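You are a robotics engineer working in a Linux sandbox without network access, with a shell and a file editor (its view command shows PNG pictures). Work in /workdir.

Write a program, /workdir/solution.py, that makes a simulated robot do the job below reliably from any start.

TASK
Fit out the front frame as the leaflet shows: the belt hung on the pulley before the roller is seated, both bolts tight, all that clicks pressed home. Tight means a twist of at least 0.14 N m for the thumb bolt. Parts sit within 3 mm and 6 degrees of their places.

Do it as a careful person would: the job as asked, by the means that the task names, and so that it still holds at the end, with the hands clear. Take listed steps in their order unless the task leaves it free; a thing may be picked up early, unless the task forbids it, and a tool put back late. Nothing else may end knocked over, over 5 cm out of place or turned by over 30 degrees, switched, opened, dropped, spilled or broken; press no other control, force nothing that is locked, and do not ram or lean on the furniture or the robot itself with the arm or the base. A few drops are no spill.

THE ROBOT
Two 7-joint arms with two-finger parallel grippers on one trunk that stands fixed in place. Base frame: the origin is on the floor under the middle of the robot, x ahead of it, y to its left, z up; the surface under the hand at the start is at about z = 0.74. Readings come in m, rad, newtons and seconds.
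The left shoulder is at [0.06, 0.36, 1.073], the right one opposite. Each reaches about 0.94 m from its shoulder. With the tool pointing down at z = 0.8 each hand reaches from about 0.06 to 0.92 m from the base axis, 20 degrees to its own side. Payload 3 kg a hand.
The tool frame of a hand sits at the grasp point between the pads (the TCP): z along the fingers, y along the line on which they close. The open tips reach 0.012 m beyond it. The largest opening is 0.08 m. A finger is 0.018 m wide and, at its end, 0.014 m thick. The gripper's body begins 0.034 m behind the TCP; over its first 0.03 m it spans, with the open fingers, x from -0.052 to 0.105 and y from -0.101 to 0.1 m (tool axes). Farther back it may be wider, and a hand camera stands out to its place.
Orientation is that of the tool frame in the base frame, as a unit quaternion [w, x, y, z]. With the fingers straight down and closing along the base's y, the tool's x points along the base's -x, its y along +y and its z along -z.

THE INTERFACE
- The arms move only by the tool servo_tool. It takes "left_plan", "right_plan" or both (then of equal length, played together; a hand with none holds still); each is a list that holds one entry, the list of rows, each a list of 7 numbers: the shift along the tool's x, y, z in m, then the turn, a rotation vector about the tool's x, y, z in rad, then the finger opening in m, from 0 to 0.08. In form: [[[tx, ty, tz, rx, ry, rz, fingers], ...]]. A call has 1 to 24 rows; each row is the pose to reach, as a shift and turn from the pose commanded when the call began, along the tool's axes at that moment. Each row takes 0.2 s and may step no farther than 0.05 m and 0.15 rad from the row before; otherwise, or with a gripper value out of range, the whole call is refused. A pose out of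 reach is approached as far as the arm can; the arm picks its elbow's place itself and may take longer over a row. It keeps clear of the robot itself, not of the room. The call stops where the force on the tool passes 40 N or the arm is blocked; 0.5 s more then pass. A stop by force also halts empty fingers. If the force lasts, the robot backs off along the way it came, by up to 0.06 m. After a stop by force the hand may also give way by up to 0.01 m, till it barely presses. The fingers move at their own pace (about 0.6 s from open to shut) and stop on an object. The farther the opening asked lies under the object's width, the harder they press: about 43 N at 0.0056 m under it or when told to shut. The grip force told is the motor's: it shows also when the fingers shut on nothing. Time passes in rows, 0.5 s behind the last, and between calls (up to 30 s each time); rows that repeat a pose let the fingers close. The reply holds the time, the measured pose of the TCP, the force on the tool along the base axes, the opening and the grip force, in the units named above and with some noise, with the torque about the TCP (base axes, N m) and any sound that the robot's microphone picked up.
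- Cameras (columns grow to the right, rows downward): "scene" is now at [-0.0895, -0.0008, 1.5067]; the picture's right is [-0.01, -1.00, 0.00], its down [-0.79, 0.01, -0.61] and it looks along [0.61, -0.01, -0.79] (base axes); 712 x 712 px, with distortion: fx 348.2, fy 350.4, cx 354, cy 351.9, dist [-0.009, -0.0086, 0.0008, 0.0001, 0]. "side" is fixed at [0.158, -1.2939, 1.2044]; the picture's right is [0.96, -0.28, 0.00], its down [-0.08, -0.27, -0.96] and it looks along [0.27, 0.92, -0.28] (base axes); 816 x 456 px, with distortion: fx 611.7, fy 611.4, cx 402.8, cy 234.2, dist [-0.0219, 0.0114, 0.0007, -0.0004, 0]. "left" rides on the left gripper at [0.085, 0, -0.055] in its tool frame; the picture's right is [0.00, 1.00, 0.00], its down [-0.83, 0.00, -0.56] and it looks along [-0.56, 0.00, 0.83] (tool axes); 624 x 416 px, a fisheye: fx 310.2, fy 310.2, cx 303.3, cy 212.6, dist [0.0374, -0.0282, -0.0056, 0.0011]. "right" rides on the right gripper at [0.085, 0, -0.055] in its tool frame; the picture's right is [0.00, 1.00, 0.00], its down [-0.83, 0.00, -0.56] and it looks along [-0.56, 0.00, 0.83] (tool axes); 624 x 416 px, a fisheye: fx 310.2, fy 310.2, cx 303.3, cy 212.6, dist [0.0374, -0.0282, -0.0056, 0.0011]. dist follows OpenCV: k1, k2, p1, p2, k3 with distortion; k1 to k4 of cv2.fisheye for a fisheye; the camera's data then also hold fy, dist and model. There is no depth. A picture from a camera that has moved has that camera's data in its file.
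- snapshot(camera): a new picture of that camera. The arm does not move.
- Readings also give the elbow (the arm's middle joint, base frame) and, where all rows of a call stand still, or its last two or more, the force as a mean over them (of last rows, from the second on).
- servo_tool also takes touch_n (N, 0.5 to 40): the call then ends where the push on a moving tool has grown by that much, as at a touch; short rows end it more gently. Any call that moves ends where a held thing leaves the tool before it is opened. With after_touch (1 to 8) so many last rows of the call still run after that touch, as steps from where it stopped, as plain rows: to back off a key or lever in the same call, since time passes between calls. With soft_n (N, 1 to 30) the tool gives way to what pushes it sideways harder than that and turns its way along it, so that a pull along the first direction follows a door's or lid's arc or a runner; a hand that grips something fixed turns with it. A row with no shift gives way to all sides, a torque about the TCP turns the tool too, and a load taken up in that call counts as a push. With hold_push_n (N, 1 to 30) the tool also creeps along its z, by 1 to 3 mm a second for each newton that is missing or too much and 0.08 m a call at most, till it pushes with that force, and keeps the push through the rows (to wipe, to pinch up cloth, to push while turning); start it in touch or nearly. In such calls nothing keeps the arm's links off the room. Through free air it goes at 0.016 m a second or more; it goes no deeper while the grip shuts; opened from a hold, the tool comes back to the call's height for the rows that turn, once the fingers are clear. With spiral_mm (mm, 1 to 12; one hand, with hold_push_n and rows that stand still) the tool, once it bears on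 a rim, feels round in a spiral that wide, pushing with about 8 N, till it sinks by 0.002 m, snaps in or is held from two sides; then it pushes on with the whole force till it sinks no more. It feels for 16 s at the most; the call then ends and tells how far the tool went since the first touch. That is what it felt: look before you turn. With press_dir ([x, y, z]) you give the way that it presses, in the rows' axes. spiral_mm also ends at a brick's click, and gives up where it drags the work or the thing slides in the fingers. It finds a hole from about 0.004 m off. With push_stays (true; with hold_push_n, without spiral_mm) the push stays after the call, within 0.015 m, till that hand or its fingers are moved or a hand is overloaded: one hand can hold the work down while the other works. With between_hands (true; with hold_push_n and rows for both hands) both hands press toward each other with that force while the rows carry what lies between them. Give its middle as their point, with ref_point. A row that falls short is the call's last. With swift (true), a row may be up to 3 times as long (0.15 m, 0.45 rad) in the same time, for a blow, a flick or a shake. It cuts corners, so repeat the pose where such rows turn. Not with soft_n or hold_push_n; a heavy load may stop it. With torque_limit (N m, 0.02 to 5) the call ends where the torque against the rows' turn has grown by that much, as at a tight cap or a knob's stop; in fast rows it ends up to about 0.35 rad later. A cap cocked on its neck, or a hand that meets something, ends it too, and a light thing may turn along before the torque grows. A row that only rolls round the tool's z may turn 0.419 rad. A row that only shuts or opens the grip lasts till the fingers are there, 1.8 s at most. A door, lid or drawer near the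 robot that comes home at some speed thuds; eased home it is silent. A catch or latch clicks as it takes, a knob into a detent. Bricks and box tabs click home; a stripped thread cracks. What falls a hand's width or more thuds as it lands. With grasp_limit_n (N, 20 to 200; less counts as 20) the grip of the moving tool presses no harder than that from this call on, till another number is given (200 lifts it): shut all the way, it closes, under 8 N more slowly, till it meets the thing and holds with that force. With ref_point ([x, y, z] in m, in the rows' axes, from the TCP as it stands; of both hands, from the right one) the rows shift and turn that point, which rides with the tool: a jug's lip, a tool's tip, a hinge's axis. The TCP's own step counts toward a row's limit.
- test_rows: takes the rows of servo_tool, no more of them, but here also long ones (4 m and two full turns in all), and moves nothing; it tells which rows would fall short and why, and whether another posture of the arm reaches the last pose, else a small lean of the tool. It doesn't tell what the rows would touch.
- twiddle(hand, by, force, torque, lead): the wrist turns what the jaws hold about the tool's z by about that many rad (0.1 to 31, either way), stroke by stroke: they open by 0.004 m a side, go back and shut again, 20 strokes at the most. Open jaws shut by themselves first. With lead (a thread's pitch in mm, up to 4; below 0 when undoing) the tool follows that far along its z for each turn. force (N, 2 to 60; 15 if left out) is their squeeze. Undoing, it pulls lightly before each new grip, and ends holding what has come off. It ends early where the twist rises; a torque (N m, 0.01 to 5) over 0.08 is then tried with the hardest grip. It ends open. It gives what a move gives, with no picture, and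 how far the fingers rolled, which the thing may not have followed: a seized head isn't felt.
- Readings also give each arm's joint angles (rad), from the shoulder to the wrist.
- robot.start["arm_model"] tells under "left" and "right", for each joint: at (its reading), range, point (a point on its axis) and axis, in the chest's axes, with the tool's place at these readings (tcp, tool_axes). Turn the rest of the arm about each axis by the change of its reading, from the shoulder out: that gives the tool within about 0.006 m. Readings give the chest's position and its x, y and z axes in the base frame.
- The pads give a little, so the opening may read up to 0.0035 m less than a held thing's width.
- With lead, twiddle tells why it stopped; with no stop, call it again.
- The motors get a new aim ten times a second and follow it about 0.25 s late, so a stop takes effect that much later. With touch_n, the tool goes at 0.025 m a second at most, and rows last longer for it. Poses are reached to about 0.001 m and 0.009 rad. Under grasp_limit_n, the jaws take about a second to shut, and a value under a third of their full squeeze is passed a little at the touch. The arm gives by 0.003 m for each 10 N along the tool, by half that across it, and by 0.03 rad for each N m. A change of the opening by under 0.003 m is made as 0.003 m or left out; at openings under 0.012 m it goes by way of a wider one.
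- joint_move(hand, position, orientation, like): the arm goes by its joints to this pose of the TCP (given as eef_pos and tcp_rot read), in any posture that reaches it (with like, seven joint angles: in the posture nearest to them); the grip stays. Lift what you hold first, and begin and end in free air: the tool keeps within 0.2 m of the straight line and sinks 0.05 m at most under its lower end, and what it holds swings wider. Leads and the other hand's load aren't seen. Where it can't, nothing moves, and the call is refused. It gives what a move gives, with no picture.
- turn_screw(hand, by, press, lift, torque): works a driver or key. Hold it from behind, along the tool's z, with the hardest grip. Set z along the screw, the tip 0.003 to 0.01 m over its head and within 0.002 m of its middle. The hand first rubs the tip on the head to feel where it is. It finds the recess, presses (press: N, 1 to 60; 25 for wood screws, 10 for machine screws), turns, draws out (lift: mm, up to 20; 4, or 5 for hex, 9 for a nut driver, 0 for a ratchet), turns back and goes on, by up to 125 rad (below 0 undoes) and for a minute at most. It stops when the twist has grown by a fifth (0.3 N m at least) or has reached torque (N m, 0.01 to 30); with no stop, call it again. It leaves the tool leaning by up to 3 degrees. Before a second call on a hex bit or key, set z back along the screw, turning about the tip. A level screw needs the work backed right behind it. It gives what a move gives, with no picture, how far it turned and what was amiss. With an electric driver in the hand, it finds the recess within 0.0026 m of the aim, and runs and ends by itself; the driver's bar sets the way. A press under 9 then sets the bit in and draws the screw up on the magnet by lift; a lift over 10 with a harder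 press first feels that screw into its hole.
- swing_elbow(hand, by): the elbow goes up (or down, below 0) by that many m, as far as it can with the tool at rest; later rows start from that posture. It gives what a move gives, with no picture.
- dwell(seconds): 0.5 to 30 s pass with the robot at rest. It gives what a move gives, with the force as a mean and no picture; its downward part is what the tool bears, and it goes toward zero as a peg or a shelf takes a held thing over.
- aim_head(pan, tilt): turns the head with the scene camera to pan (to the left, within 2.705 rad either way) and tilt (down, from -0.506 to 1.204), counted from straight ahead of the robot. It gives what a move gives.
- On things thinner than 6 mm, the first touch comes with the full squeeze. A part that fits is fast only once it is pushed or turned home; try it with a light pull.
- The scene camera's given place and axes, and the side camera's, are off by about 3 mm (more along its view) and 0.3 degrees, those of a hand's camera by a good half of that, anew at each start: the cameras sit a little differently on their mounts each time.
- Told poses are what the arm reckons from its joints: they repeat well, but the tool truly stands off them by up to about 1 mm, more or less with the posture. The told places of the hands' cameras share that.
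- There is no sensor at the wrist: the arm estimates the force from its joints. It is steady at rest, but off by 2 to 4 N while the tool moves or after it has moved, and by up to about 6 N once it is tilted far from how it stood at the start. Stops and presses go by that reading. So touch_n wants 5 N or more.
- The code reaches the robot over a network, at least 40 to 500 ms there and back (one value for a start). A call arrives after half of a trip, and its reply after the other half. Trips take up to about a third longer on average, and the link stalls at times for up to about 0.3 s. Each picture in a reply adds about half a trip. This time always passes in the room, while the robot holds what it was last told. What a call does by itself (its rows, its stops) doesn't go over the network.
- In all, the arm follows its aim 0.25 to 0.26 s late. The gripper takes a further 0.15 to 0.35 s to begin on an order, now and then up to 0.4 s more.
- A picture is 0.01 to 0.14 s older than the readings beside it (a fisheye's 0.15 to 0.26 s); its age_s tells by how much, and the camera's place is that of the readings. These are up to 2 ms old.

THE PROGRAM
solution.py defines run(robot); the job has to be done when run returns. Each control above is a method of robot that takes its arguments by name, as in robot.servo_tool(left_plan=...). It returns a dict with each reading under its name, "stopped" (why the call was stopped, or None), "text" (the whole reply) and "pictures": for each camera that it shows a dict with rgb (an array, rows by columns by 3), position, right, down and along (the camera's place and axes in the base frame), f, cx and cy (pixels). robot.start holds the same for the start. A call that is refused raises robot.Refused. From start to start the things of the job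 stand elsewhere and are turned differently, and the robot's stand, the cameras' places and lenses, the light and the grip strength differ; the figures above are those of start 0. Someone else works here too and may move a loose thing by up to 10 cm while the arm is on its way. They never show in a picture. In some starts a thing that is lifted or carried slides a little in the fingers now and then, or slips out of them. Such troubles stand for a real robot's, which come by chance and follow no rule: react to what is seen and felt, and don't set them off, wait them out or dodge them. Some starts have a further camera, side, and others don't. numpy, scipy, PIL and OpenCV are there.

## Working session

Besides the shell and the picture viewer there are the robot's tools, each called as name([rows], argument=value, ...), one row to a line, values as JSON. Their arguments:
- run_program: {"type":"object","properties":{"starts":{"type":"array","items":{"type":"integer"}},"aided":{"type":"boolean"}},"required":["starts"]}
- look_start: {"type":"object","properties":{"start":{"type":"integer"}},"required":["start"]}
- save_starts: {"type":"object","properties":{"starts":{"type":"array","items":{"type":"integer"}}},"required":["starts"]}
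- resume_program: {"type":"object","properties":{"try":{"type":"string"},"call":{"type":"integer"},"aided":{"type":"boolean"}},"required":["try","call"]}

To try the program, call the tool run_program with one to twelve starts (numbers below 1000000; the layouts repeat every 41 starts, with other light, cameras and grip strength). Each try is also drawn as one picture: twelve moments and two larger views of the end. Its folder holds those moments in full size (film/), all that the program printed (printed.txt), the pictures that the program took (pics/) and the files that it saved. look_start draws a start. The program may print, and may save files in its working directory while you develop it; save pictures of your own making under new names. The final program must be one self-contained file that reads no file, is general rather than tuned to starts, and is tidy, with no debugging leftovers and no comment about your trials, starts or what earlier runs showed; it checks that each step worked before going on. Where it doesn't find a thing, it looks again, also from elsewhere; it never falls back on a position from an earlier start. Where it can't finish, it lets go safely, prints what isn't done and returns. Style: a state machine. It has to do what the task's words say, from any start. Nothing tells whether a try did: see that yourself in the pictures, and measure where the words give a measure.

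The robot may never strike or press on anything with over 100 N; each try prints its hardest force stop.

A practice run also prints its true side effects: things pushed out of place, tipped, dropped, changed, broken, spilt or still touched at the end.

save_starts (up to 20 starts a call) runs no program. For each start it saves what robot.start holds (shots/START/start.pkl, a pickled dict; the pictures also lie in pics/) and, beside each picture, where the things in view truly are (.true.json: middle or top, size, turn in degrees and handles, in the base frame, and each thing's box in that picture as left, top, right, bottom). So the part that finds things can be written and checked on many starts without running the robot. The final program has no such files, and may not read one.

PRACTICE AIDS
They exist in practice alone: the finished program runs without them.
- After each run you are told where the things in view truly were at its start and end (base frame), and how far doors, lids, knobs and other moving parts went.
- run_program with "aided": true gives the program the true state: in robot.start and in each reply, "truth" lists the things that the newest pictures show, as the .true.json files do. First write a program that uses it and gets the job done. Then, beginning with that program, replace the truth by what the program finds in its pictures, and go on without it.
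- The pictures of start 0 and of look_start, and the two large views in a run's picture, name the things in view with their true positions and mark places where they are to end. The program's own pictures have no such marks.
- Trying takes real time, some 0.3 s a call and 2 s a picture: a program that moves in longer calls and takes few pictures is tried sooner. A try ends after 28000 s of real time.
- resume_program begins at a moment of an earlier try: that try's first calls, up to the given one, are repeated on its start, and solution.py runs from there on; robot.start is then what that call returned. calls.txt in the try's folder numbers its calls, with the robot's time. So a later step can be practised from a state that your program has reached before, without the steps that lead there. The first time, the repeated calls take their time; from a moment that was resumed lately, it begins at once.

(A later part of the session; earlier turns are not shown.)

```bash
cd /workdir/dev; cat src/35_find.py
```

```text
# ------------------------------------------------------------------ finding things

SIGHT_RANGE = 0.4       # from how far a hand's camera still tells the parts apart
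CELL = 6 * MM
HEADINGS = np.arange(0, 180, 15) * DEG
NO_MATCH, WEAK_MATCH, FAIR_MATCH, CLEAR_MATCH = 0.5, 0.9, 1.1, 1.3


def floor_height(points):
    """The height of what a loose part would lie on: the frame's tray or the table."""
    return (np.abs(points - TRAY.centre)[..., :2] < TRAY.half[:2]).all(-1) * (TRAY.centre + TRAY.half)[2]


def floor_grid(cell):
    """Points on the floor of the work area, in rows along x and columns along y."""
    xs, ys = np.arange(-0.27 + cell / 2, 0.36, cell), np.arange(-0.468 + cell / 2, 0.468, cell)
    points = grid(xs, ys, 0).reshape(len(xs), len(ys), 3)
    return points + floor_height(points)[..., None] * Z


FLOOR = floor_grid(CELL)


def resting(shape, attitude):
    """The pose in which a shape, turned so, rests on the origin."""
    return shifted(attitude, -Body(shape, attitude).foot)


def find_frame(view):
    """The pose of the bench axes in the base axes, roughly: a dark U with a light table in and around it."""
    dark = np.concatenate([grid(ticks(30, 15) + 35, ticks(180, 30), 35), grid(100, ticks(210, 30), 70),
                           grid(ticks(100, 20), (-210, 210), 65)]) * MM
    light = np.concatenate([grid((-70, -40, -10), ticks(170, 34), 0), grid(ticks(120, 30) + 40, (-275, 275), 0),
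                            grid(150, ticks(200, 40), 60)]) * MM
    navy = cv2.GaussianBlur(view.paint(NAVY), (0, 0), 2)
    poses = [pose((x, y, TABLE_HEIGHT), yaw * Z)
             for x, y, yaw in grid(0.62 + ticks(0.27, 0.015), ticks(0.3, 0.015), ticks(20, 5) * DEG)]
    contrast = [view.sample(navy, view.project(apply_each(poses, points))).mean(1) for points in (dark, light)]
    return nudge(FRAME, poses[np.argmax(contrast[0] - contrast[1])], [view], [], 36 * MM, 7 * DEG)


def find_leaflet(view):
    """The pose of the leaflet, roughly: a sheet that leans back, with print inside a blank margin."""
    ink = np.minimum(cv2.morphologyEx(view.rgb.mean(2), cv2.MORPH_BLACKHAT, np.ones((7, 7))) / 30, 1)
    ink = cv2.GaussianBlur(ink, (0, 0), 2.5)
    inside = grid(0, ticks(190, 38), 170 + ticks(100, 25)) * MM
    outside = np.concatenate([grid(0, (-235, 235), 170 + ticks(100, 20)), grid(0, ticks(200, 25), 325)]) * MM
    poses = [pose((x, y, 0), yaw * Z) @ LEAFLET_LEAN
             for x, y, yaw in grid(0.2 + ticks(0.1, 0.0125), ticks(0.25, 0.0125), ticks(25, 5) * DEG)]
    contrast = [view.sample(ink, view.project(apply_each(poses, points))).mean(1) for points in (inside, outside)]
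    return poses[np.argmax(contrast[0] - contrast[1])]


def nudge(shape, place, views, others, reach, turn):
    """The pose near this one, by a level shift and a turn about the vertical, that suits the views best."""
    sights, steps = sights_of(Body(shape, place), views, others), ticks(reach, 3 * MM)
    return max((best_shift(sights, turned(place, yaw * Z, place[:3, 3]), grid(steps, steps, 0))
                for yaw in ticks(turn, 1 * DEG)), key=itemgetter(1))[0]


def likely_places(painted, paint, floor, views, others):
    """Points of a floor where the views show a patch of a paint, or else of strange edges, in about the size of
    a body. Each comes with how clear the patch is, the clearest first."""
    fine, lift, sums = floor_grid(CELL / 2), (painted.top if paint and paint.on_top else painted.centre[2]) * Z, 0
    fine[..., 2] = np.kron(floor[..., 2], np.ones((2, 2)))
    for view in views:
        image = view.paint(paint) if paint else view.strange(others)
        seen = cv2.resize(view.shows(floor + lift, others) / (view.pixel_size(floor) / MM) ** 2, fine.shape[1::-1])
        sums += np.dstack([seen * view.sample(image, view.project(fine + lift)), seen])
    steps = ticks(painted.shape.radius + 15 * MM, CELL / 2)
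    cells = grid(steps, steps, 0)
    ring = np.round(np.linalg.norm(cells, axis=1) / (1.5 * MM)).astype(int)

    def mean_over(area):
        kernel = (np.bincount(ring, area) / np.maximum(np.bincount(ring), 1))[ring] / area.sum()
        total = cv2.filter2D(sums, -1, kernel.reshape(len(steps), -1), borderType=cv2.BORDER_CONSTANT)
        return total[..., 0] / (total[..., 1] + 0.05)

    inner, near, far = (np.isfinite(painted.hit(painted.centre + 9 * Z, unit(cells - 9 * Z), grow * MM))
                        for grow in ((0.5, 5, 14) if paint else (3, 9, 18)))
    response = mean_over(inner) - mean_over(far & ~near)
    peaks = (response == cv2.dilate(response, np.ones((7, 7)))) & (response > 0.12)
    found = sorted(zip(response[peaks], fine[peaks]), key=itemgetter(0), reverse=True)[:12]
    least = 0.3 * (painted.shape.high - painted.shape.low).min()
    return [(clarity, place) for clarity, place in found if gaps(place + painted.centre[None] * Z, others, 2 * least) > least]


def likely_points(kind, views, others):
    """The same for the middle of a part that may lie on its side or on top of something else: clarity, cue and point."""
    above = FLOOR.reshape(-1, 3) * (1, 1, 0) - 99 * Z
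    depth = np.min([body.hit(99 * Z, unit(above)) for body in others if body.shape not in (LEAFLET_STAND, ROLLER.shape)], 0)
    tops = np.dstack([FLOOR[..., :2], np.maximum(99 + depth * unit(above)[:, 2], 0).reshape(FLOOR.shape[:2])])
    standing, lying = (Body(kind.shape.painted, resting(kind.shape, pose(turn=angle * X))) for angle in (0, 90 * DEG))
    ways = [(0.6, lying, None, FLOOR), (0.5, lying, None, tops)]
    if kind.paint:
        ways += [(1, standing, kind.paint, FLOOR), (1, lying, kind.paint, FLOOR), (0.7, lying, kind.paint, tops)]
    return [(trust * clarity, paint, place + body.centre * Z) for trust, body, paint, floor in ways
            for clarity, place in likely_places(body, paint, floor, views, others)]


@dataclass
class Match:
    """A pose for a part, how well the views agree with it, and how much of the part the best one shows."""
    pose: np.ndarray
    score: float
    share: float

    @property
    def absent(self):
        return self.share > 0.3 and self.score < NO_MATCH + 0.1


def judged(sights, place):
    return Match(place, agreement(sights, [place])[0], max((s.share for s in sights), default=0))


def settle(kind, guess, views, others, reach, yaws=(0,)):
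    """Match a resting part near a guess: shifted by up to reach, and turned by about one of the yaws."""
    def sights_at(T):
        return sights_of(Body(kind.shape, T), views, others, kind.paint)

    def spun(T, angles):
        return [turned(T, yaw * Z, apply(T, kind.shape.centre)) for yaw in ((0,) if kind.spins(T) else angles)]

    steps = ticks(reach, 1.5 * MM)
    place, _ = max((best_shift(sights_at(T), T, grid(steps, steps, 0)) for T in spun(guess, yaws)), key=itemgetter(1))
    sights, steps = sights_at(place), ticks(min(reach, kind.shape.radius / 8), 1 * MM)
    fine = ticks(min(9 * DEG, 10 * MM / kind.shape.radius), 1.7 * MM / kind.shape.radius)
    place, _ = max((best_shift(sights, T, grid(steps, steps, 0)) for T in spun(place, fine)), key=itemgetter(1))
    sights, spread = sights_at(place), spread_of((2, 2, 0.2), (0.1, 0.1, 0.01 if kind.spins(place) else 4))
    return judged(sights, fit(sights, place, place, spread, pose(apply(place, kind.shape.centre)))[0])


def locate(kind, guess, views, others, reach):
    """Match a part close to a guess. The roller, which its cradle and its seat keep in line, is told by its end."""
    if kind is not ROLLER:
        return settle(kind, guess, views, others, reach)
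    match = settle(ROLLER_END, guess, views, [*others, Body(ROLLER.shape.painted, guess)], 2 * reach)
    shift = apply(match.pose - guess, ROLLER_END.shape.centre)
    return Match(shifted(guess, shift * Y), match.score, match.share)


def candidates(kind, views, others):
    """Matches of a kind of part wherever it may be, the likelier places first."""
    if kind.paint and not kind.stands:
        places = likely_places(Body(kind.shape.painted, ORIGIN), kind.paint, FLOOR, views, others)
        for place in [place for _, place in places if off_edge(place) > 0][:8]:
            match = settle(kind, pose(place), views, others, 5 * MM + kind.shape.radius / 6, HEADINGS)
            if off_edge(match.pose[:3, 3]) > 6 * MM:
                yield match


def fits(kind, place, bodies):
    """Whether a part could be at this pose without reaching into something else."""
    core = 0.7 * kind.shape.painted.skin + 0.3 * kind.shape.painted.centre
    return gaps(apply(place, core), bodies, 1 * MM).min() > -1 * MM


def locate_seated(kind, seat, views, others):
    """Match a part in its seat or on its way into it."""
    return max((settle(kind, shifted(seat, rise * MM * Z), views, others, 1.5 * MM) for rise in np.arange(0, kind.rim - 2, 2)),
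               key=attrgetter("score"))


@cache
def attitudes(kind):
    """Turns that cover the ways in which a part may lie: on each face at every heading, and leaning."""
    found, alike = [], np.array([turn @ roll for turn in kind.turns for roll in kind.rolls])[:, :3, :3]
    known = np.zeros((1, 3, 3))
    for tilt, spin in itertools.product((0, 180, 90, 30, 150, 60, 120), (0, 90)):
        for yaw in range(0, 360, 30 if tilt % 90 else 15):
            turn = pose(turn=yaw * DEG * Z) @ pose(turn=tilt * DEG * Y) @ pose(turn=spin * DEG * Z)
            if (known * turn[:3, :3]).sum((1, 2)).max() < 1 + 2 * np.cos(10 * DEG):
                found.append(turn @ pose(-kind.shape.centre))
                known = np.concatenate([known, turn[:3, :3] @ alike])
    return found


def hollowness(kind, place, views, others):
    """Whether the views show the dark inside of a part where its mouth would be, from -1 to 1."""
    if not kind.mouth:
        return 0
    points, bodies = apply(place, kind.mouth.skin(3 * MM)), [*others, Body(kind.shape, place)]
    shades = np.concatenate([view.sample(view.shades, view.project(points[view.shows(points, bodies)])) for view in views])
    return np.clip((0.07 - np.percentile(shades.mean(1), 25)) / 0.04, -1, 1) if len(shades) > len(points) / 2 else 0


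def locate_fallen(kind, point, views, others, last, fell):
    """Match a part that rests anyhow near a point. Where it looks alike either way up, the way it was last decides."""
    def sights_at(T, among=views):
        return sights_of(Body(kind.shape, T), among, others, kind.colour)

    def unsupported(place, shift=0):
        return np.abs(gaps(apply(place, kind.shape.rims) + shift, others, 8 * MM).min(-1))

    def squeezed(place):
        return kind is not BELT and not fits(kind, place, others)

    def tried(start):
        resting_shifts = shifts[unsupported(start, shifts[:, None]) < 2.5 * MM]
        return best_shift(sights_at(start, coarse), start, resting_shifts) if len(resting_shifts) else (start, 0)

    def refined(place, rounds, spread):
        for among in rounds:
            place, _ = fit(sights_at(place, among), place, place, spread, pose(apply(place, kind.shape.centre)))
        return place

    def polished(place, turn):
        start = turned(place, turn, apply(place, kind.shape.centre))
        start, _ = best_shift(sights_at(start), start, grid(*3 * [ticks(6, 1.2)]) * MM)
        return refined(start, (views, views), spread_of(1, 5))

    def merit(place):
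        sights, same_way_up = sights_at(place), place[:3, 2] @ (Z if last is None else last[:3, 2])
        length = sum(len(sight.points) * sight.spacing / MM for sight in sights)
        return (agreement(sights, [place])[0] + 0.35 * np.log(1 + length) + (0.003 if fell else 0.03) * same_way_up
                + 0.15 * hollowness(kind, place, views, others) - 0.15 * squeezed(place)
                - 0.1 * max(unsupported(place) / MM - 1.5, 0))

    step = (3 if kind.shape.radius < 30 * MM else 4) * MM
    coarse, shifts = [view.shrunk(3) for view in views], grid(ticks(6, 1) * step, ticks(6, 1) * step, ticks(15, 3) * MM)
    others = [body for body in others if np.linalg.norm(body.centre - point) < body.shape.radius + kind.shape.radius + 0.1]
    starts = sorted((tried(shifted(T, point)) for T in attitudes(kind)), key=itemgetter(1))
    places = [refined(T, (coarse, coarse, views), spread_of(3, 10)) for T, _ in starts[-24:]]
    upright = settle(kind, pose(point * (1, 1, 0) + floor_height(point) * Z), views, others, 6 * step, HEADINGS).pose
    best = max(upright, *places, key=merit)
    best = max((polished(best, 9 * DEG * axis) for axis in (0 * Z, X, -X, Y, -Y, Z, -Z)), key=merit)
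    best = max(best, turned(best, np.pi * best[:3, 0], apply(best, kind.shape.centre)), key=merit)
    best = upright if tilt_of(best) < 20 * DEG and merit(upright) > merit(best) - 0.1 else best
    best = min((best @ roll for roll in kind.rolls), key=tilt_of)
    own = judged(sights_at(best, [view.without(others, 1 * MM, 5) for view in views]), best)
    return replace(judged(sights_at(best), best), score=own.score - 0.3 * squeezed(best) - (unsupported(best) > 4 * MM))


def locate_roller(views, others):
    """Match the roller wherever it lies between its cradle and its seat: its pulley first, then the direction
    in which its far end rests on something, then the roll of its flats."""
    def sights_at(shape, T, among=views):
        return sights_of(Body(shape, T), among, others, ROLLER.paint)

    def end_at(T):
        return judged(sights_of(Body(ROLLER_END.shape, T), views, [*others, Body(ROLLER.shape.painted, T)]), T)

    def aligned(place):
        for among in coarse, views:
            pivot = place @ pose(PULLEY_END.centre)
            places = np.array([turned(place, turn, pivot[:3, 3]) for turn in grid(ticks(10, 0.5), 0, ticks(12, 1)) * DEG])
            unsupported = np.abs(gaps(apply_each(places, far_half), others, 10 * MM).min(1))
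            place = places[np.argmax(agreement(sights_at(ROLLER.shape, place, among), places) - 0.03 * unsupported / MM)]
            place = max((end_at(place @ pose(turn=roll * DEG * Y)) for roll in ticks(90, 6)), key=attrgetter("score")).pose
            place, _ = fit(sights_at(ROLLER.shape, place, among), place, place, spread_of(2, (0.1, 4, 1)), pivot)
        place = min((place @ roll for roll in ROLLER.rolls), key=tilt_of)
        place = next((shifted(line, place[:3, 3] * Y) for line in (CRADLE, ROLLER_SEAT) if in_line(place, line)), place)
        whole = judged(sights_at(ROLLER.shape, place), place)
        note("   roller", p6(place), whole.score, end_at(place).score)  #DBG
        return replace(whole, score=(2 * whole.score + end_at(place).score) / 3)

    far_half = ROLLER.shape.skin[ROLLER.shape.skin[:, 1] > 0]
    coarse, shifts = [view.shrunk(2) for view in views], grid(ticks(18, 3), ticks(48, 3), ticks(20, 4)) * MM
    starts = [best_shift(sights_at(PULLEY_END, T, coarse), T, shifts)
              for T in (at_mm(x, 0, z) for x in range(-225, 0, 35) for z in (54, 94))]
    return max((aligned(T) for T, _ in sorted(starts, key=itemgetter(1))[-3:]), key=attrgetter("score"))


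def locate_held(kind, expected, tool, view, others):
    """Match a part between the fingers. That it has slid or tipped there is believed only on clear evidence."""
    def sights_at(T):
        return sights_of(Body(kind.shape, T), [view], others, kind.colour)

    def refined(start):
        place = start
        for _ in range(2):
            place, _ = fit(sights_at(place), place, start, spread_of((0.7, 0.5, 0.25), (0.3, 0.7, 0.5)), pads)
        return judged(sights_at(place), place)

    def slid(angle):
        start = turned(expected, angle * tool[:3, 1], pads[:3, 3])
        return refined(best_shift(sights_at(start), start, shifts @ tool[:3, :3].T)[0])

    pads, shifts = tool @ pose(3 * MM * Z), grid(ticks(6, 1), ticks(0.7, 0.7), ticks(6, 1)) * MM
    shifts = shifts[np.linalg.norm(shifts, axis=1) < 6.2 * MM]
    matches = [refined(expected), slid(0), max(map(slid, ticks(25, 5) * DEG), key=attrgetter("score"))]
    note("held", *[x for m in matches for x in (m.score, np.array(p6(inverse(pads) @ m.pose @ inverse(expected) @ pads))[[0, 2, 4]].tolist())])  #DBG
    locate_held.dbg = matches  #DBG
    return matches[np.argmax([match.score - doubt for match, doubt in zip(matches, (0, 0.3, 0.5))])]
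```

```bash
cd /workdir/dev; cat src/40_hand.py src/45_bench.py
```

```text
# ------------------------------------------------------------------ arms

DOWN = pose(turn=np.pi * Y)
FULL_OPENING = 80 * MM
FAST, CARRY, SLOW, CREEP = 45 * MM, 30 * MM, 10 * MM, 2 * MM    # the longest row of a move
TOUCH, FIRM_PUSH, HARD_PUSH = 8, 27, 35    # N


class Hindered(Exception):
    """Something did not go as it was meant to."""


def tool_pose(place, yaw=0.0, lean=0.0):
    """The tool pointing down, then leaning so that the fingers point ahead, then turned by yaw."""
    return pose(place, yaw * Z) @ pose(turn=-lean * Y) @ DOWN


class Hand:
    """One arm with its gripper and its camera. Poses are in the bench axes unless they are called told."""

    def __init__(self, robot, side, readings, bench):
        self.robot, self.side, self.readings = robot, side, readings
        self.name = "left" if side == LEFT else "right"
        self.told_shoulder = np.add(readings["chest position"], readings["arm_model"][self.name]["point"][0])
        self.told_aim, self.arrivals, self.opening = self.told, 1, FULL_OPENING
        self.failed_at, self.way_out, self.clicked, self.cramped = [], [], False, False
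        self.easy_joints = self.joints
        self.field = View(readings["pictures"][self.name])
        self.field.blind(gripper(80)[0].solids, self.told)
        self.lens = inverse(self.told) @ self.field.told
        self.expect(bench)

    def expect(self, bench):
        """Start from a rough pose of the bench, which the hand's own pictures then refine."""
        self.base, self.camera = inverse(bench), Camera(bench, spread_of((1.5, 1.5, 3), 0.2))

    @property
    def told(self):
        w, x, y, z = self.readings[self.name + "_tcp_rot"]
        return pose(self.readings[self.name + "_eef_pos"], Rotation.from_quat([x, y, z, w]).as_rotvec())

    @property
    def pose(self):
        return self.base @ self.told

    @property
    def aim(self):
        """The pose last commanded, from which the next rows count."""
        return self.base @ self.told_aim

    @property
    def shoulder(self):
        return apply(self.base, self.told_shoulder)

    @property
    def width(self):
        return self.readings[self.name + "_width"]

    @property
    def torque(self):
        """The torque on the tool about the vertical."""
        return self.readings[self.name + "_wrist_torque"][2]

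    @property
    def joints(self):
        return list(self.readings[self.name + "_joint angles"])

    @property
    def rest(self):
        """Where the hand waits, high up on its own side."""
        return tool_pose(self.shoulder + (0.44, 0.28 * self.side, 0.07))

    def posture(self, T):
        """A pose as the arm sees it: bearing, distance and height from the shoulder, then the tool's swing
        off plumb and its yaw, both counted from that bearing."""
        x, y, z = T[:3, 3] - self.shoulder
        bearing = np.arctan2(y, x)
        facing = pose(turn=-bearing * Z) @ T
        tilt = swing(-Z, facing[:3, 2])
        level = pose(turn=-tilt) @ facing @ DOWN
        middle = -45 * DEG * self.side
        yaw = (np.arctan2(level[1, 0], level[0, 0]) - middle + np.pi) % (2 * np.pi) - np.pi + middle
        return np.r_[bearing, np.hypot(x, y), z, tilt, yaw]

    def between(self, A, B, shares):
        """Poses on the way from A to B, curving round the shoulder and turning as the wrist allows."""
        start, end = self.posture(A), self.posture(B)
        return [pose(self.shoulder, p[0] * Z) @ pose((p[1], 0, p[2]), p[3:6]) @ pose(turn=p[6] * Z) @ DOWN
                for p in start + np.outer(shares, end - start)]

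    def limbs(self, T):
        """Where the wrist's joints and the forearm may be with the tool at a pose, as the elbow swings either way."""
        flange = apply(T, -0.207 * Z)
        ahead = unit((flange - self.shoulder) * (1, 1, 0))
        left = unit(np.cross(ahead, T[:3, 2]))
        back, forearm = np.cross(left, T[:3, 2]), 0.04 * Z - 0.09 * ahead
        cos, sin = np.array([[1, 0.7, 0.7], [0, 0.7, -0.7]])[..., None]
        wrists, hinges = flange + 0.088 * (cos * back + sin * left), cos * left - sin * back
        return np.vstack([flange, wrists, wrists + 0.085 * hinges, wrists + 0.06 * hinges + forearm, wrists + 2 * forearm,
                          apply(T, -0.26 * Z)])

    def strain(self, T):
        """How near a pose takes the arm to the ends of its stretch and of its wrist's turn: 1 at an end."""
        flange, wrist = self.limbs(T)[:2] - self.shoulder
        bearing, *_, yaw = self.posture(T)
        turn = yaw + bearing - np.arctan2(flange[1], flange[0]) + 45 * DEG * self.side
        return max(abs(np.linalg.norm(wrist) - 0.465) / 0.24, abs(turn) / (150 * DEG))

    def plan(self, poses, openings=None):
        """Rows for these poses. Their rotation vectors run on without a jump past half a turn."""
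        rows, last = [], np.zeros(3)
        for step, opening in zip(inverse(self.aim) @ np.array(poses), openings or itertools.repeat(self.opening)):
            turn = rotvec(step)
            last = min(turn, turn - 2 * np.pi * unit(turn), key=lambda way: np.linalg.norm(way - last))
            rows.append(np.r_[step[:3, 3], last, opening].tolist())
        return {self.name + "_plan": [rows]}

    def reaches(self, targets):
        """Whether the arm can pass through all these poses in turn."""
        legs, poses = list(itertools.pairwise([self.aim, *targets])), []
        lengths = np.array([np.linalg.norm(self.posture(A) - self.posture(B)) for A, B in legs])
        for (A, B), count in zip(legs, 1 + lengths // max(0.3, lengths.sum() / (24 - len(legs)))):
            poses += self.between(A, B, np.arange(1, count + 1) / count)
        try:
            return "short" not in self.robot.test_rows(**self.plan(poses))["text"]
        except self.robot.Refused:
            return False

    def rule_out(self, tool):
        """Avoid a pose from now on, like one at which the hand has failed twice."""
        self.failed_at += [tool, tool]

    def call(self, control, **arguments):
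        reply = getattr(self.robot, control)(**arguments)
        self.readings.update(reply)
        self.clicked |= any(line.startswith("heard") and ("snap" in line or "click" in line) for line in reply["text"].splitlines())
        return reply

    def glide(self, A, B, pace):
        """Row poses from A to B that set off and arrive gently."""
        marks = self.between(A, B, np.linspace(0, 1, 9))
        rows = 8 * max(max(distance_between(a, b) / pace, angle_between(a, b) / 0.135) for a, b in zip(marks, marks[1:]))
        steps = np.convolve(np.ones(1 + int(rows)), np.ones(3 if pace > SLOW and rows > 1 else 2))
        return self.between(A, B, np.cumsum(steps) / steps.sum())

    def forget_aim(self):
        """After the arm has moved by itself, only its reading tells what is commanded."""
        self.told_aim, self.arrivals = self.told, 0

    def follow(self, poses, openings=None, **options):
        """Play row poses until they end or the robot stops them. Returns why it stopped, if it did."""
        for first in range(0, len(poses), 22):
            rows = poses[first:first + 22]
            reply = self.call("servo_tool", **self.plan(rows + 2 * rows[-1:], openings), **options)
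            start, self.told_aim = self.told_aim, inverse(self.base) @ rows[-1]
            if "on the row's line" in reply["text"]:
                way, gone = (T[:3, 3] - start[:3, 3] for T in (self.told_aim, self.told))
                self.told_aim = blend(start, self.told_aim, gone @ way / max(way @ way, 1e-9))
            elif "measured one" in reply["text"]:
                self.forget_aim()
            elif "out of reach" in reply["text"]:
                self.forget_aim()
                self.cramped = True
                return "the arm fell short"
            if reply["stopped"]:
                return reply["stopped"]
        return None

    def through(self, targets, pace):
        return [T for A, B in zip((self.aim, *targets), targets) for T in self.glide(A, B, pace)]

    def move(self, *targets, pace=FAST):
        """Go through free air. Each arrival also refines what is known of the commanded pose."""
        stopped = self.follow(self.through(targets, pace))
        miss = max(distance_between(self.aim, self.pose) / (8 * MM), angle_between(self.aim, self.pose) / (3 * DEG))
        if stopped or miss > (1 if self.arrivals else 2.5):
            self.forget_aim()
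            raise Hindered(stopped or "the arm did not arrive")
        self.arrivals += 1
        self.told_aim = blend(self.told_aim, self.told, max(1 / self.arrivals, 0.2))

    def enter(self, way, pace):
        """Feel along a way from its last pose to its first. Returns whether something was met."""
        self.way_out = way
        return self.feel(*way[::-1], pace=pace)

    def back_out(self):
        """Leave a tight place, from wherever on the way in the hand has got to."""
        way, self.way_out = self.way_out, []
        if way:
            left = distance_between(self.aim, way[-1]) - 1 * MM
            self.move(*[T for T in way[:-1] if distance_between(T, way[-1]) < left], way[-1], pace=SLOW)

    def retire(self, way):
        """Follow a way to rest, or else at least rise as high, and there go back to the arm's easy posture."""
        try:
            self.move(*way)
        except Hindered:
            self.move(shifted(self.aim, (self.rest - self.aim)[2, 3] * Z))
        told, self.cramped = inverse(self.base) @ self.rest, False
        if np.abs(np.subtract(self.joints, self.easy_joints)).max() > 0.4:
            self.call("joint_move", hand=self.name, position=told[:3, 3].tolist(), like=self.easy_joints,
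                      orientation=np.roll(Rotation.from_matrix(told[:3, :3]).as_quat(), 1).tolist())
            self.forget_aim()

    def feel(self, *targets, newtons=TOUCH, pace=CREEP):
        """Go through the targets until the push has grown by so much. Returns whether it has."""
        stopped = self.follow(self.through(targets, pace), touch_n=newtons)
        if stopped and "the force on the tool" not in stopped:
            raise Hindered(stopped)
        return bool(stopped)

    def feel_round(self, radius_mm):
        """Bear down lightly and circle until what is held sinks in. Returns whether it has."""
        reply = self.call("servo_tool", **self.plan([self.aim] * 8), hold_push_n=12, spiral_mm=radius_mm,
                          press_dir=(-self.aim[2, :3]).tolist())
        self.forget_aim()
        return bool(reply["stopped"])

    def push_down(self, newtons):
        """Push until the force has grown by so much or the arm has given way too far, and ease off."""
        if not self.feel(shifted(self.aim, -26 * MM * Z), newtons=newtons, pace=1.31 * MM):
            self.follow(self.through([shifted(self.aim, (self.pose - self.aim)[2, 3] * Z)], SLOW))

    def wind(self, end, sweep):
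        """Turn what stands between the fingers by two strokes that finish at a pose, the second one gently.
        Returns the twist that it bears at last, which the arm is rid of as the fingers open."""
        if distance_between(self.aim, end) + angle_between(self.aim, end) > 1e-4:
            self.follow(self.through([end], SLOW))
        back, forth, gently = [0.25, 0.5, 0.75, 1], [1, 0.75, 0.5, 0.25, 0], [1, 0.73, 0.46, 0.26, 0.14, 0.07, 0.03, 0]
        poses = [end @ pose(turn=-share * sweep * Z) for share in back + forth + [0] + back + gently]
        stopped = self.follow(poses, 4 * [self.opening] + 5 * [0] + 5 * [self.opening] + 10 * [0])
        loaded = self.torque
        self.set_fingers(self.opening)
        note("  twist", loaded - self.torque)  #DBG
        return 0 if stopped else loaded - self.torque

    def set_fingers(self, opening):
        """Open or close, and wait for it. Soft things give at first, which ends the wait early."""
        self.opening = np.clip(opening, 0, FULL_OPENING)
        if self.follow([self.aim] * 4):
            self.follow([self.aim] * 4)

    def grips(self, width):
        """Whether the fingers bear on something that is at least about this wide."""
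        return self.width > max(width - 5.5 * MM, 0.6 * MM) and self.readings[self.name + "_finger_force"] > 1.5

    def look(self, others):
        """A picture whose place is taken from the frame's edges in it."""
        view = View(self.call("snapshot", camera=self.name)["pictures"][self.name])
        view.blind(gripper(round(self.width / MM))[0].solids, view.told @ inverse(self.lens @ self.camera.mount))
        self.base = self.camera.register(view, others)
        return view


# ------------------------------------------------------------------ what is known of the bench

@dataclass(eq=False)
class Piece:
    """One part. It has no pose while it is in a hand or not found."""
    kind: Kind
    pose: np.ndarray = None
    fitted: bool = False
    last: np.ndarray = None     # where it was last known
    fell: bool = False
    sought: bool = False


class Bench:
    """The things on the table, and ways for a hand among them."""

    def __init__(self):
        self.fixtures = [Body(shape, ORIGIN) for shape in (FRAME, STANDS, NEXT_JOB, TABLE)]
        self.belt, self.roller = Piece(BELT), Piece(ROLLER)
        self.pieces = [Piece(kind) for kind, _ in STEPS if kind not in (BELT, ROLLER)] + [self.belt, self.roller]

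    @property
    def found(self):
        return self.fixtures[-1].shape is LEAFLET_STAND

    def bodies(self, *but):
        return self.fixtures + [Body(p.kind.shape, p.pose) for p in self.pieces if p.pose is not None and p not in but]

    def look(self, hand, held=()):
        bodies = [*self.bodies(), *held]
        view = hand.look(bodies[1:])
        table = FLOOR[::2, ::2].reshape(-1, 3) * (1, 1, 0) + 2 * MM * Z
        view.balance(table[view.shows(table, bodies)])
        return view

    @property
    def missing(self):
        return [piece for piece in self.pieces if piece.pose is None and not piece.fitted]

    @property
    def loose(self):
        return [piece for piece in self.pieces if piece.pose is not None and not piece.fitted]

    def lose(self, piece):
        piece.last, piece.pose, piece.fell, piece.sought = piece.pose, None, False, False
        if piece is self.roller and self.belt.pose is not None and round_roller(self.belt.pose, piece.last):
            self.lose(self.belt)

    def lay(self, piece, place):
        piece.pose = place
        if piece is self.roller and self.belt.fitted:
            self.belt.pose = hanging_belt(place)

    def discover(self, views, least):
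        """Give the missing pieces that should be upright the best matches that the views hold for them."""
        def standing():
            return [piece for piece in self.missing if not piece.fell and (piece.last is None or tilt_of(piece.last) < 20 * DEG)]

        for piece in standing():
            for stand in (stand for stand in piece.kind.stands if fits(piece.kind, stand, self.bodies())):
                match = locate(piece.kind, stand, views, self.bodies(), 3 * MM)
                note("  stand", piece.kind.name, p6(match.pose), match.score, match.share)  #DBG
                if piece.pose is None and match.score > least - 0.35 and match.share > 0.25:
                    piece.pose = match.pose
        while standing():
            wanted, matches = Counter(piece.kind for piece in standing()), []
            for kind, count in wanted.items():
                for match in candidates(kind, views, self.bodies()):
                    matches.append((match, kind))
                    count -= match.score > CLEAR_MATCH
                    if not count:
                        break
            for match, kind in sorted(matches, key=lambda found: -found[0].score):
                piece = next((piece for piece in standing() if piece.kind is kind), None)
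                note("  match", kind.name, p6(match.pose), match.score, match.share, piece is not None) if match.score > 0.6 else 0  #DBG
                if piece and match.score > least and match.share > 0.25 and fits(kind, match.pose, self.bodies()):
                    piece.pose = match.pose
            if len(standing()) == wanted.total():
                break

    def review(self, view, but=None):
        """Forget the places of loose pieces that are no longer there."""
        for piece in self.loose:
            if piece is not but and np.linalg.norm(piece.pose[:3, 3] - view.eye) < SIGHT_RANGE:
                sights = sights_of(Body(piece.kind.shape, piece.pose), [view], self.bodies(piece), piece.kind.paint)
                steps = ticks(3 * MM, 1 * MM)
                match = judged(sights, best_shift(sights, piece.pose, grid(steps, steps, 0))[0])
                note("  review", piece.kind.name, p6(piece.pose), match.score, match.share) if match.share > 0.6 and match.score < 0.9 else 0  #DBG
                if match.share > 0.6 and match.score < NO_MATCH:
                    self.lose(piece)


class Hunt:
    """One search for the missing pieces: the views so far, and how much each spot is still worth a look."""

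    MOST_LOOKS = 14

    def __init__(self, bench):
        self.bench, self.views, self.followed = bench, [], []
        self.spots = FLOOR[1::3, 1::3].reshape(-1, 3) + 12 * MM * Z
        self.worth = np.full(len(self.spots), 0.01)
        for piece in bench.missing:
            piece.sought = True
            self.worth += self.odds(piece, self.spots)
        self.worth /= self.worth.sum()

    @staticmethod
    def odds(piece, spots):
        if piece.last is None:
            return np.where(spots[..., 0] < 0.24, 1, 0.2) * (spots[..., 2] < 20 * MM)
        return np.exp(-(np.linalg.norm((spots - apply(piece.last, piece.kind.shape.painted.centre))[..., :2], axis=-1) / 0.12) ** 2)

    @property
    def over(self):
        return not self.bench.missing or len(self.views) == self.MOST_LOOKS

    def take(self, view):
        self.views.append(view)
        self.bench.review(view)
        near = np.linalg.norm(self.spots - view.eye, axis=1) < SIGHT_RANGE
        self.worth[near & view.shows(self.spots, self.bench.bodies())] *= 0.15
        note("  search", len(self.views), self.worth.sum(), [p.kind.name for p in self.bench.missing][:5])  #DBG
        if self.worth.sum() < 0.2:
            self.bench.discover(self.views, FAIR_MATCH if len(self.views) > 4 else CLEAR_MATCH)

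    def next_lead(self):
        """A missing piece and the place most worth a close look for it, if there is one. A cue that has misled counts less."""
        leads = []
        for piece in self.bench.missing:
            if self.worth.sum() < 0.3 and (piece.last is not None or len(self.views) > self.MOST_LOOKS / 2):
                followed = [(cue, point) for kind, cue, point in self.followed if kind is piece.kind]
                for clarity, cue, point in likely_points(piece.kind, self.views, self.bench.bodies()):
                    clarity *= 0.5 + 0.5 * self.odds(piece, point)
                    if clarity > 0.8 / (1 + len(self.views)) and all(np.linalg.norm(point - old) > 20 * MM for _, old in followed):
                        leads.append((clarity * 0.85 ** sum(old is cue for old, _ in followed), piece, cue, point))
        note("  leads", [(round(float(s), 2), (p / MM).round().tolist()) for s, *_, p in sorted(leads, key=itemgetter(0))[::-1][:3]])  #DBG
        if not leads:
            return None
        _, piece, cue, point = max(leads, key=itemgetter(0))
        self.followed.append((piece.kind, cue, point))
        return piece, point


def room(poses, opening, bodies, load=()):
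    """The least gap that the hand and what it holds keep from the bodies at these poses. That of the hand's
    body counts a third."""
    fingers, rest = gripper(round(opening / MM))
    near = gaps(apply_each(poses, np.vstack([fingers.skin, *load])), bodies, 12 * MM)
    return min(near.min(), gaps(apply_each(poses, rest.skin), bodies, 36 * MM).min() / 3)


def arm_room(hand, tool, bodies):
    """The least gap that the wrist and the forearm keep from the bodies."""
    return gaps(hand.limbs(tool), bodies, 100 * MM).min() - 58 * MM


def route(hand, start, end, bodies, load=()):
    """Poses that lead from start to end, like a string drawn taut over what lies between them."""
    def least_lift(T):
        for lift in np.arange(0, 0.36, 0.02):
            if room([shifted(T, lift * Z)], hand.opening, bodies, load) > 10 * MM and arm_room(hand, shifted(T, lift * Z), bodies) > 0:
                return lift
        raise Hindered("no free way for the hand")

    count = 2 + int(distance_between(start, end) / (20 * MM) + angle_between(start, end) / (12 * DEG))
    marks = hand.between(start, end, np.linspace(0, 1, count))
    lifts, bends = maximum_filter1d([least_lift(T) for T in marks], 3), [0]
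    while bends[-1] < count - 1:
        k = bends[-1]
        bends.append(max(range(k + 1, count), key=lambda j: (lifts[j] - lifts[k] - 2 * MM) / (j - k)))
    return [*[shifted(marks[k], lifts[k] * Z) for k in bends if lifts[k]], end]


def lookouts(hands, spots, worth, bodies):
    """Hands and tool poses to look from, first those that would show the most worth of the spots."""
    options = []
    for eye in grid(np.arange(-0.33, 0.3, 0.1), ticks(0.45, 0.1125), 0.25):
        open_to = np.linalg.norm(spots - eye, axis=1) < SIGHT_RANGE
        open_to[open_to] = ~hidden(eye, spots[open_to], bodies)
        for hand, yaw, lean in itertools.product(hands, np.arange(0, 360, 45) * DEG, (0, -25 * DEG)):
            tool = tool_pose(eye, yaw, lean) @ pose(-hand.lens[:3, 3])
            if open_to.any() and eye[1] * hand.side > -0.15 and hand.strain(tool) < 0.92:
                hand.field.pose = tool @ hand.lens
                gain = worth[open_to] @ hand.field.shows(spots[open_to], [])
                effort = np.linalg.norm(hand.posture(tool) - hand.posture(hand.aim))
                options.append((gain / (1 + 0.1 * effort), hand, tool))
    return [option[1:] for option in sorted(options, key=itemgetter(0), reverse=True)]


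def close_ups(hands, point, size, views, bodies):
    """Hands and tool poses for a close look at a point, first those that add the most to the views so far."""
    around, options = point + grid((-8, 8), (-8, 8), (0, 8)) * MM, []
    for hand, yaw, lean, away in itertools.product(hands, np.arange(0, 360, 20) * DEG, (-12 * DEG, 10 * DEG), (0.13, 0.19)):
        away += min(size, 0.1)
        tool = tool_pose(point, yaw, lean) @ pose(-apply(hand.lens, away * Z))
        if hand.strain(tool) < 0.95:
            eye = apply(tool, hand.lens[:3, 3])
            novelty = min([np.linalg.norm(unit(eye - point) - unit(view.eye - point)) for view in views], default=1 - lean)
            effort = distance_between(tool, hand.aim) + 0.1 * angle_between(tool, hand.aim)
            options.append(((1.1 - hidden(eye, around, bodies).mean()) * novelty / away / (2 + effort), hand, tool))
    return [option[1:] for option in sorted(options, key=itemgetter(0), reverse=True)]
```

```bash
cd /workdir/dev; cat src/20_models.py
```

```text
# ------------------------------------------------------------------ the work
# Sizes are in mm. The bench axes have their origin on the table under the middle of the frame,
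# x along its arms toward the beam, y to the left and z up.

LEFT, RIGHT = 1, -1
SIDES = (LEFT, RIGHT)
TABLE_HEIGHT = 0.74
TABLE = Shape(Solid((-275, 430), (-1000, 465), (-200, 0)))
TRAY = Solid((-3, 85), (-200, 200), (30, 34.3))


def frame_side(s):
    """One arm of the frame with its wheel bracket and the block that it stands on."""
    def y(a, b):
        return s * a, s * b

    solids = [Solid((-117.5, 85), y(200, 220), (30, 70)), Solid((-111, 109), y(195.7, 223.8), (0, 30)),
              Solid((7, 12), y(220, 260), (30.5, 50)), Solid((68, 73), y(220, 260), (30.5, 50)),
              post(6.3, (70, 79), (-102, s * 210)), post(7, (70, 79), (100, s * 198)),
              post(6.4, (70, 70), (-60, s * 210)), Solid((114.5, 117.5), y(110, 130), (0, 63)),
              Solid((117.5, 140), y(110, 130), (0, 5), sharp=False)]
    for cheek in y(226, 231), y(251, 256):
        solids += [Solid((12, 68), cheek, (30.5, 41)), Solid((12, 35.5), cheek, (41, 56)),
                   Solid((44.5, 68), cheek, (41, 56))]
    return solids + [block(4, 20, (70, 78), (x, s * 210), sharp=False) for x in (-69.5, -50.5)]


FRAME = Shape(
    TRAY, Solid((-3, -0.4), (-200, 200), (34.3, 38)), Solid((85, 114.5), (-9.4, 9.4), (30, 58.5)),
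    *[Solid((85, 114.5), (s * 9.4, s * 220), (30, 70)) for s in SIDES], block(14.3, 75.3, (70, 70), (99.9, -90.2)),
    post(3.8, (34.3, 46.5), (42, 83.5)), post(3.8, (34.3, 46.5), (42, 177.5)),
    post(5.8, (34.3, 46.5), (48, -40)), post(5.8, (34.3, 46.5), (48, -110)),
    post(32, (34.3, 45), (42, 30), bore=27), post(22.3, (70, 77), (99.7, 59.7), bore=18),
    block(19, 23.5, (34.3, 51), (15.7, -166.2)), block(13.9, 17.5, (51, 51), (15.7, -166.2)),
    block(25.5, 36, (70, 77), (100, 120), sharp=False), *frame_side(LEFT), *frame_side(RIGHT))

STANDS = Shape(
    Solid((-217, -157), (-105, 148), (0, 6)), *[block(52, 20, (6, 52), (-187, y)) for y in (-91, 134)],
    *[block(8, 20, (52, 62), (x, y)) for x in (-209, -165) for y in (-91, 134)],
    *[block(47, 43, (0, 4), (-60, s * 405)) for s in SIDES],
    *[block(8, 32, (4, 9), (x, s * 405)) for s in SIDES for x in (-78, -42)],
    *[block(32, 32, (0, 19.3), (25, s * 405)) for s in SIDES], *[post(7, (19.3, 19.3), (25, s * 405)) for s in SIDES])

NEXT_JOB = Shape(*[Solid(span(x, 18), (-600, -481), (0, 13)) for x in (-215, -168)], Solid((-280, -40), (-900, -600), (0, 14)),
                 Solid((-35, 100), (-900, -545), (0, 75)), Solid((125, 350), (-900, -595), (0, 260)))

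LEAFLET = Shape(Solid((0, 1), (-210, 210), (3, 303)), Solid((0, 0), (-200, 200), (11, 275)))
LEAFLET_STAND = Shape(Solid((-7, 150), (-218, 218), (-5, 310)))
LEAFLET_LEAN = pose(turn=30 * DEG * Y)


@dataclass(frozen=True)
class Paint:
    """A colour in shares of the table's, and how far shade may dim and light may raise it."""
    colour: tuple
    darkest: float = 0.45
    brightest: float = 1.6
    on_top: bool = False    # it stands out only on the faces that look up


RIBBED, CREAM = Paint(None, on_top=True), Paint((1.5, 1.47, 1.44), 0.84, on_top=True)
NAVY, GREY = Paint((0.55, 0.6, 0.69), 0.4, 1.2), Paint((0.6, 0.6, 0.63), 0.7, 1.35)
BLACK, GLOSSY_BLACK = Paint((0.3, 0.3, 0.31), 0.2, 1.4), Paint((0.3, 0.3, 0.31), 0.1, 1.9)
GREEN, BLUE, YELLOW = Paint((0.24, 0.51, 0.31)), Paint((0.19, 0.41, 0.85)), Paint((1.25, 1.04, 0.26))
ORANGE, SCARLET, CRIMSON = Paint((1.2, 0.62, 0.25)), Paint((1.13, 0.42, 0.3)), Paint((1.2, 0.4, 0.39), 0.3)


@dataclass(frozen=True)
class Grip:
    """Faces to take a part by: the turn of the closing line off the part's y (None: any), their distance
    apart, the band of heights that the pads may cover, and where along its y the part balances."""
    turn: float
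    width: float
    band: tuple
    balance: float = 0


@dataclass(eq=False)
class Kind:
    """A sort of part, in its own axes: upright as it is fitted, the origin under its middle."""
    name: str
    shape: Shape
    paint: Paint
    ways_round: int         # how many turns about z look and fit alike; 0 for any
    grips: list
    rim: float              # how far above its seat it first meets the frame
    soft: bool = False
    clicks: bool = False
    let_go: float = 0       # how far above its seat the fingers have to leave it
    stands: tuple = ()      # the holders on the bench that are made for it
    ways_over: int = 1      # how many turns about y look and fit alike
    mouth: Solid = None     # where it is hollow and looks pitch dark

    @property
    def colour(self):
        """Its paint, if that stands out on all its faces."""
        return None if self.paint is GREY or self.paint and self.paint.on_top else self.paint

    @cached_property
    def turns(self):
        """The turns about its z that leave the part as it was."""
        return [pose(turn=angle * Z) for angle in np.linspace(0, 2 * np.pi, self.ways_round or 24, False)]

    @cached_property
    def rolls(self):
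        """The same about its y."""
        return [turned(ORIGIN, angle * Y, self.shape.centre) for angle in np.linspace(0, 2 * np.pi, self.ways_over, False)]

    def spins(self, place):
        """Whether a turn about the vertical makes no difference to it at this pose."""
        return self.ways_round == 0 and abs(place[2, 2]) > 0.98


MODULE = Kind("power module", Shape(
    block(51, 110.5, (0, 2), painted=False), block(43.6, 76.3, (2, 20)),
    *[block(1.6, 76.3, (20, 30.4), (6 * k, 0)) for k in np.arange(-3.5, 4)],
    *[post(6.8, (2, 2), (0, s * 47)) for s in SIDES]), RIBBED, 2, [Grip(90, 44, (21.5, 30))], rim=13)
CAPACITOR = Kind("capacitor", Shape(post(24.7, (0, 36.2)), post(19, (36.2, 36.2))),
                 GREEN, 0, [Grip(None, 25, (14, 36))], rim=11)
SENSOR = Kind("sensor", Shape(block(11.5, 15.5, (0, 42)), *[spot(4, s * 5.75, 35) for s in SIDES]),
              ORANGE, 2, [Grip(0, 16, (21, 42)), Grip(90, 12, (21, 42))], rim=17, clicks=True)
PAD = Kind("motor pad", Shape(post(29.8, (0, 3.5), bore=8), post(23.6, (3.5, 17.8), bore=8)),
           BLUE, 0, [Grip(None, 24, (7.5, 18))], rim=13, soft=True)
GROMMET = Kind("cord grommet", Shape(
    block(31.5, 17.2, (0, 21.7)), *[block(2.8, 27, (0, 21.7), (s * 17.15, 0)) for s in SIDES],
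    *[spot(7, s * 18.55, 10) for s in SIDES]), CREAM, 2, [Grip(0, 18, (13.5, 22)), Grip(90, 37, (4, 22))], rim=12)
BREAKER = Kind("breaker", Shape(post(15.1, (0, 20)), post(9.5, (20, 24))),
               YELLOW, 0, [Grip(None, 16, (9, 20))], rim=7, clicks=True)
SWITCH = Kind("switch", Shape(block(17.5, 27.7, (0, 17)), block(14, 22, (17, 20))),
              CRIMSON, 2, [Grip(0, 28, (9, 17)), Grip(90, 18, (9, 17))], rim=7, clicks=True)
WHEEL = Kind("wheel", Shape(drum(49.6, span(0, 12.4), 25, blunt=True), drum(44.6, span(0, 17.6), 25, blunt=True),
                            drum(7.6, span(0, 29.5), 25, painted=False)),
             GREY, 2, [Grip(0, 18, (41, 50))], rim=15, let_go=10.5, ways_over=72,
             stands=tuple(at_mm(-60, s * 405, 4.3) for s in SIDES))
HOOD = Kind("hood", Shape(block(62.6, 36, (0, 28))), GLOSSY_BLACK, 2, [Grip(90, 63, (9, 28)), Grip(0, 36.5, (21.5, 28))],
            rim=20, clicks=True, mouth=block(52, 27, (-0.5, -0.5)))
BELT = Kind("belt", Shape(post(99.7, (0, 9.4), bore=93)), BLACK, 0, [Grip(0, 3.3, (2, 9), 48.2)], rim=5, ways_over=2)
CRADLE, ROLLER_SEAT = at_mm(-187, 0, 73), at_mm(-60, 0, 74)
ROLLER = Kind("roller", Shape(
    drum(42, (-180, 180), painted=False), drum(32, (-183, 183), painted=False, sharp=False),
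    *[drum(size, y, sharp=False) for size, y in ((72, (-155, -152)), (63, (-171, -155)), (72, (-174, -171)))],
    drum(12, (-199, 199), painted=False), *[block(14, 24, (-4, 4), (0, s * 211), painted=False) for s in SIDES],
    *[post(8, (4, 4), (0, s * 210)) for s in SIDES]),
    BLACK, 1, [Grip(90, 42, (-9, 9), -22)], rim=8, ways_over=2, stands=(CRADLE,))
PULLEY_END = Shape(drum(72, (-174, -152)), drum(42, (-152, -110), painted=False), drum(42, (-180, -174), painted=False),
                   drum(12, (-223, -180), painted=False))
ROLLER_END = Kind("roller's end", Shape(block(14, 24, (-4, 4), (0, -211)), post(8, (4, 4), (0, -210))), None, 1, [], rim=0)
BOLT = Kind("thumb bolt", Shape(post(24, (28, 40)), post(12, (21.5, 28), painted=False), post(6, (0, 21.5), painted=False)),
            None, 0, [Grip(None, 24, (29, 40))], rim=21.5, stands=tuple(at_mm(25, s * 405, 2.7) for s in SIDES))
BUMPER = Kind("bumper", Shape(post(27.4, (0, 15.5)), post(22, (15.5, 18.8), sharp=False), post(18.5, (18.8, 19.8)),
                              post(8, (0, 0))),
              BLACK, 0, [Grip(None, 28, (2.5, 16))], rim=9, soft=True, clicks=True)
CUSHION = Kind("cushion", Shape(post(25.4, (0, 13.8)), post(8.4, (0, 0))),
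               SCARLET, 0, [Grip(None, 26, (2.5, 14))], rim=9, soft=True, clicks=True)

# The belt round the pulley's axis, in the roller's axes, and how far below that it hangs.
BELT_ON_PULLEY = pose(-163 * MM * Y, -6 * DEG * Y) @ pose(turn=90 * DEG * X) @ at_mm(0, 0, -4.7)
BELT_SAG = 14 * MM
# Its way there, as shift and yaw: over the shaft, past the frame's arm, across the flange with the held side
# leading, and sideways into the groove.
BELT_WAY = np.array([(-6, -80, 4, 8), (-6, -36, 4, 8), (2, -23, 4, 8), (9, -16, 4, 8), (9, -9, 1, 7),
                     (7.8, -6, 1, 4), (7.8, -2, 1, -1), (9, -1, 0, -1), (11.5, -1, 0, 0)])
ROLLER_PLAY = 46 * MM       # how far the roller can lie off the middle of its cradle


def in_seat(kind, place, seat):
    """Whether a part has entered its seat, so that it needs only pressing or turning home."""
    x, y, z = (place - seat)[:3, 3]
    turn = min(angle_between(place @ turn, seat) for turn in kind.turns) if kind.ways_round else tilt_of(place)
    return np.hypot(x, y) < 2.5 * MM and z < (kind.rim - 2) * MM and turn < 10 * DEG


def in_line(roller, place):
    """Whether the roller is off a place only along its own length, and by a little roll."""
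    ends = apply(roller - place, np.outer(SIDES, ROLLER.shape.high * Y))
    return np.abs(ends[:, ::2]).max() < 4 * MM and angle_between(roller, place) < 13 * DEG


def hanging_belt(roller):
    return shifted(roller @ BELT_ON_PULLEY, -BELT_SAG * Z)


def round_roller(belt, roller):
    """Whether the belt stands or hangs round the roller."""
    x, y, z = apply(inverse(roller) @ belt, BELT.shape.centre)
    return np.hypot(x, z) < 42 * MM and abs(y) < ROLLER.shape.high[1] and abs(belt[2, 2]) < 0.9


def in_groove(belt, seat):
    off = apply(belt - seat, BELT.shape.centre)
    note("  belt off", (off / MM).round(1), np.arccos(abs(belt[:3, 2] @ seat[:3, 2])) / DEG)  #DBG
    return np.linalg.norm(off) < 2.1 * MM and abs(belt[:3, 2] @ seat[:3, 2]) > np.cos(5 * DEG)


# The leaflet's steps in their order, as the kind of part and its seat. The belt's seat rides on the roller,
# and the belt is seen to once more when that has been moved.
STEPS = [
    (MODULE, at_mm(42, 130.3, 34)), (CAPACITOR, at_mm(42, 30, 34)),
    (PAD, at_mm(48, -40, 34)), (PAD, at_mm(48, -110, 34)), (SENSOR, at_mm(15.8, -166.1, 34)),
    (BREAKER, at_mm(99.8, 59.8, 70)), (GROMMET, at_mm(99.8, 0, 58.5)), (SWITCH, at_mm(99.8, 119.8, 70)),
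    *[(WHEEL, at_mm(40, s * 241, 20)) for s in SIDES],
    *[(HOOD, at_mm(40, -s * 241, 50)) for s in SIDES],
    (BELT, None), (ROLLER, ROLLER_SEAT), (BELT, None),
    *[(BOLT, at_mm(-60, -s * 210, 56.6)) for s in SIDES],
    *[step for s in SIDES for step in ((BUMPER, at_mm(100, s * 198, 70)), (CUSHION, at_mm(-102, s * 210, 70)))]]


@cache
def gripper(opening_mm):
    """The fingers and the rest of the hand, in the tool's axes."""
    w = opening_mm / 2
    steps = [(9, 0, 14.5, (-6, 12)), (9.5, 7, 19, (-12, -6)), (10, 10, 25, (-20, -12)), (11, 10, 28, (-34, -20))]
    fingers = [Solid((-x, x), (s * (w + inner), s * (w + outer)), z) for x, inner, outer, z in steps for s in SIDES]
    return Shape(*fingers), Shape(
        Solid((-21, 21), (-102, 102), (-100, -34)), Solid((-52, -21), (-17, 17), (-80, -44)),
        Solid((72, 110), (-14, 14), (-84, -46)), Solid((21, 80), (-8, 8), (-100, -68)), post(90, (-170, -100)))
```

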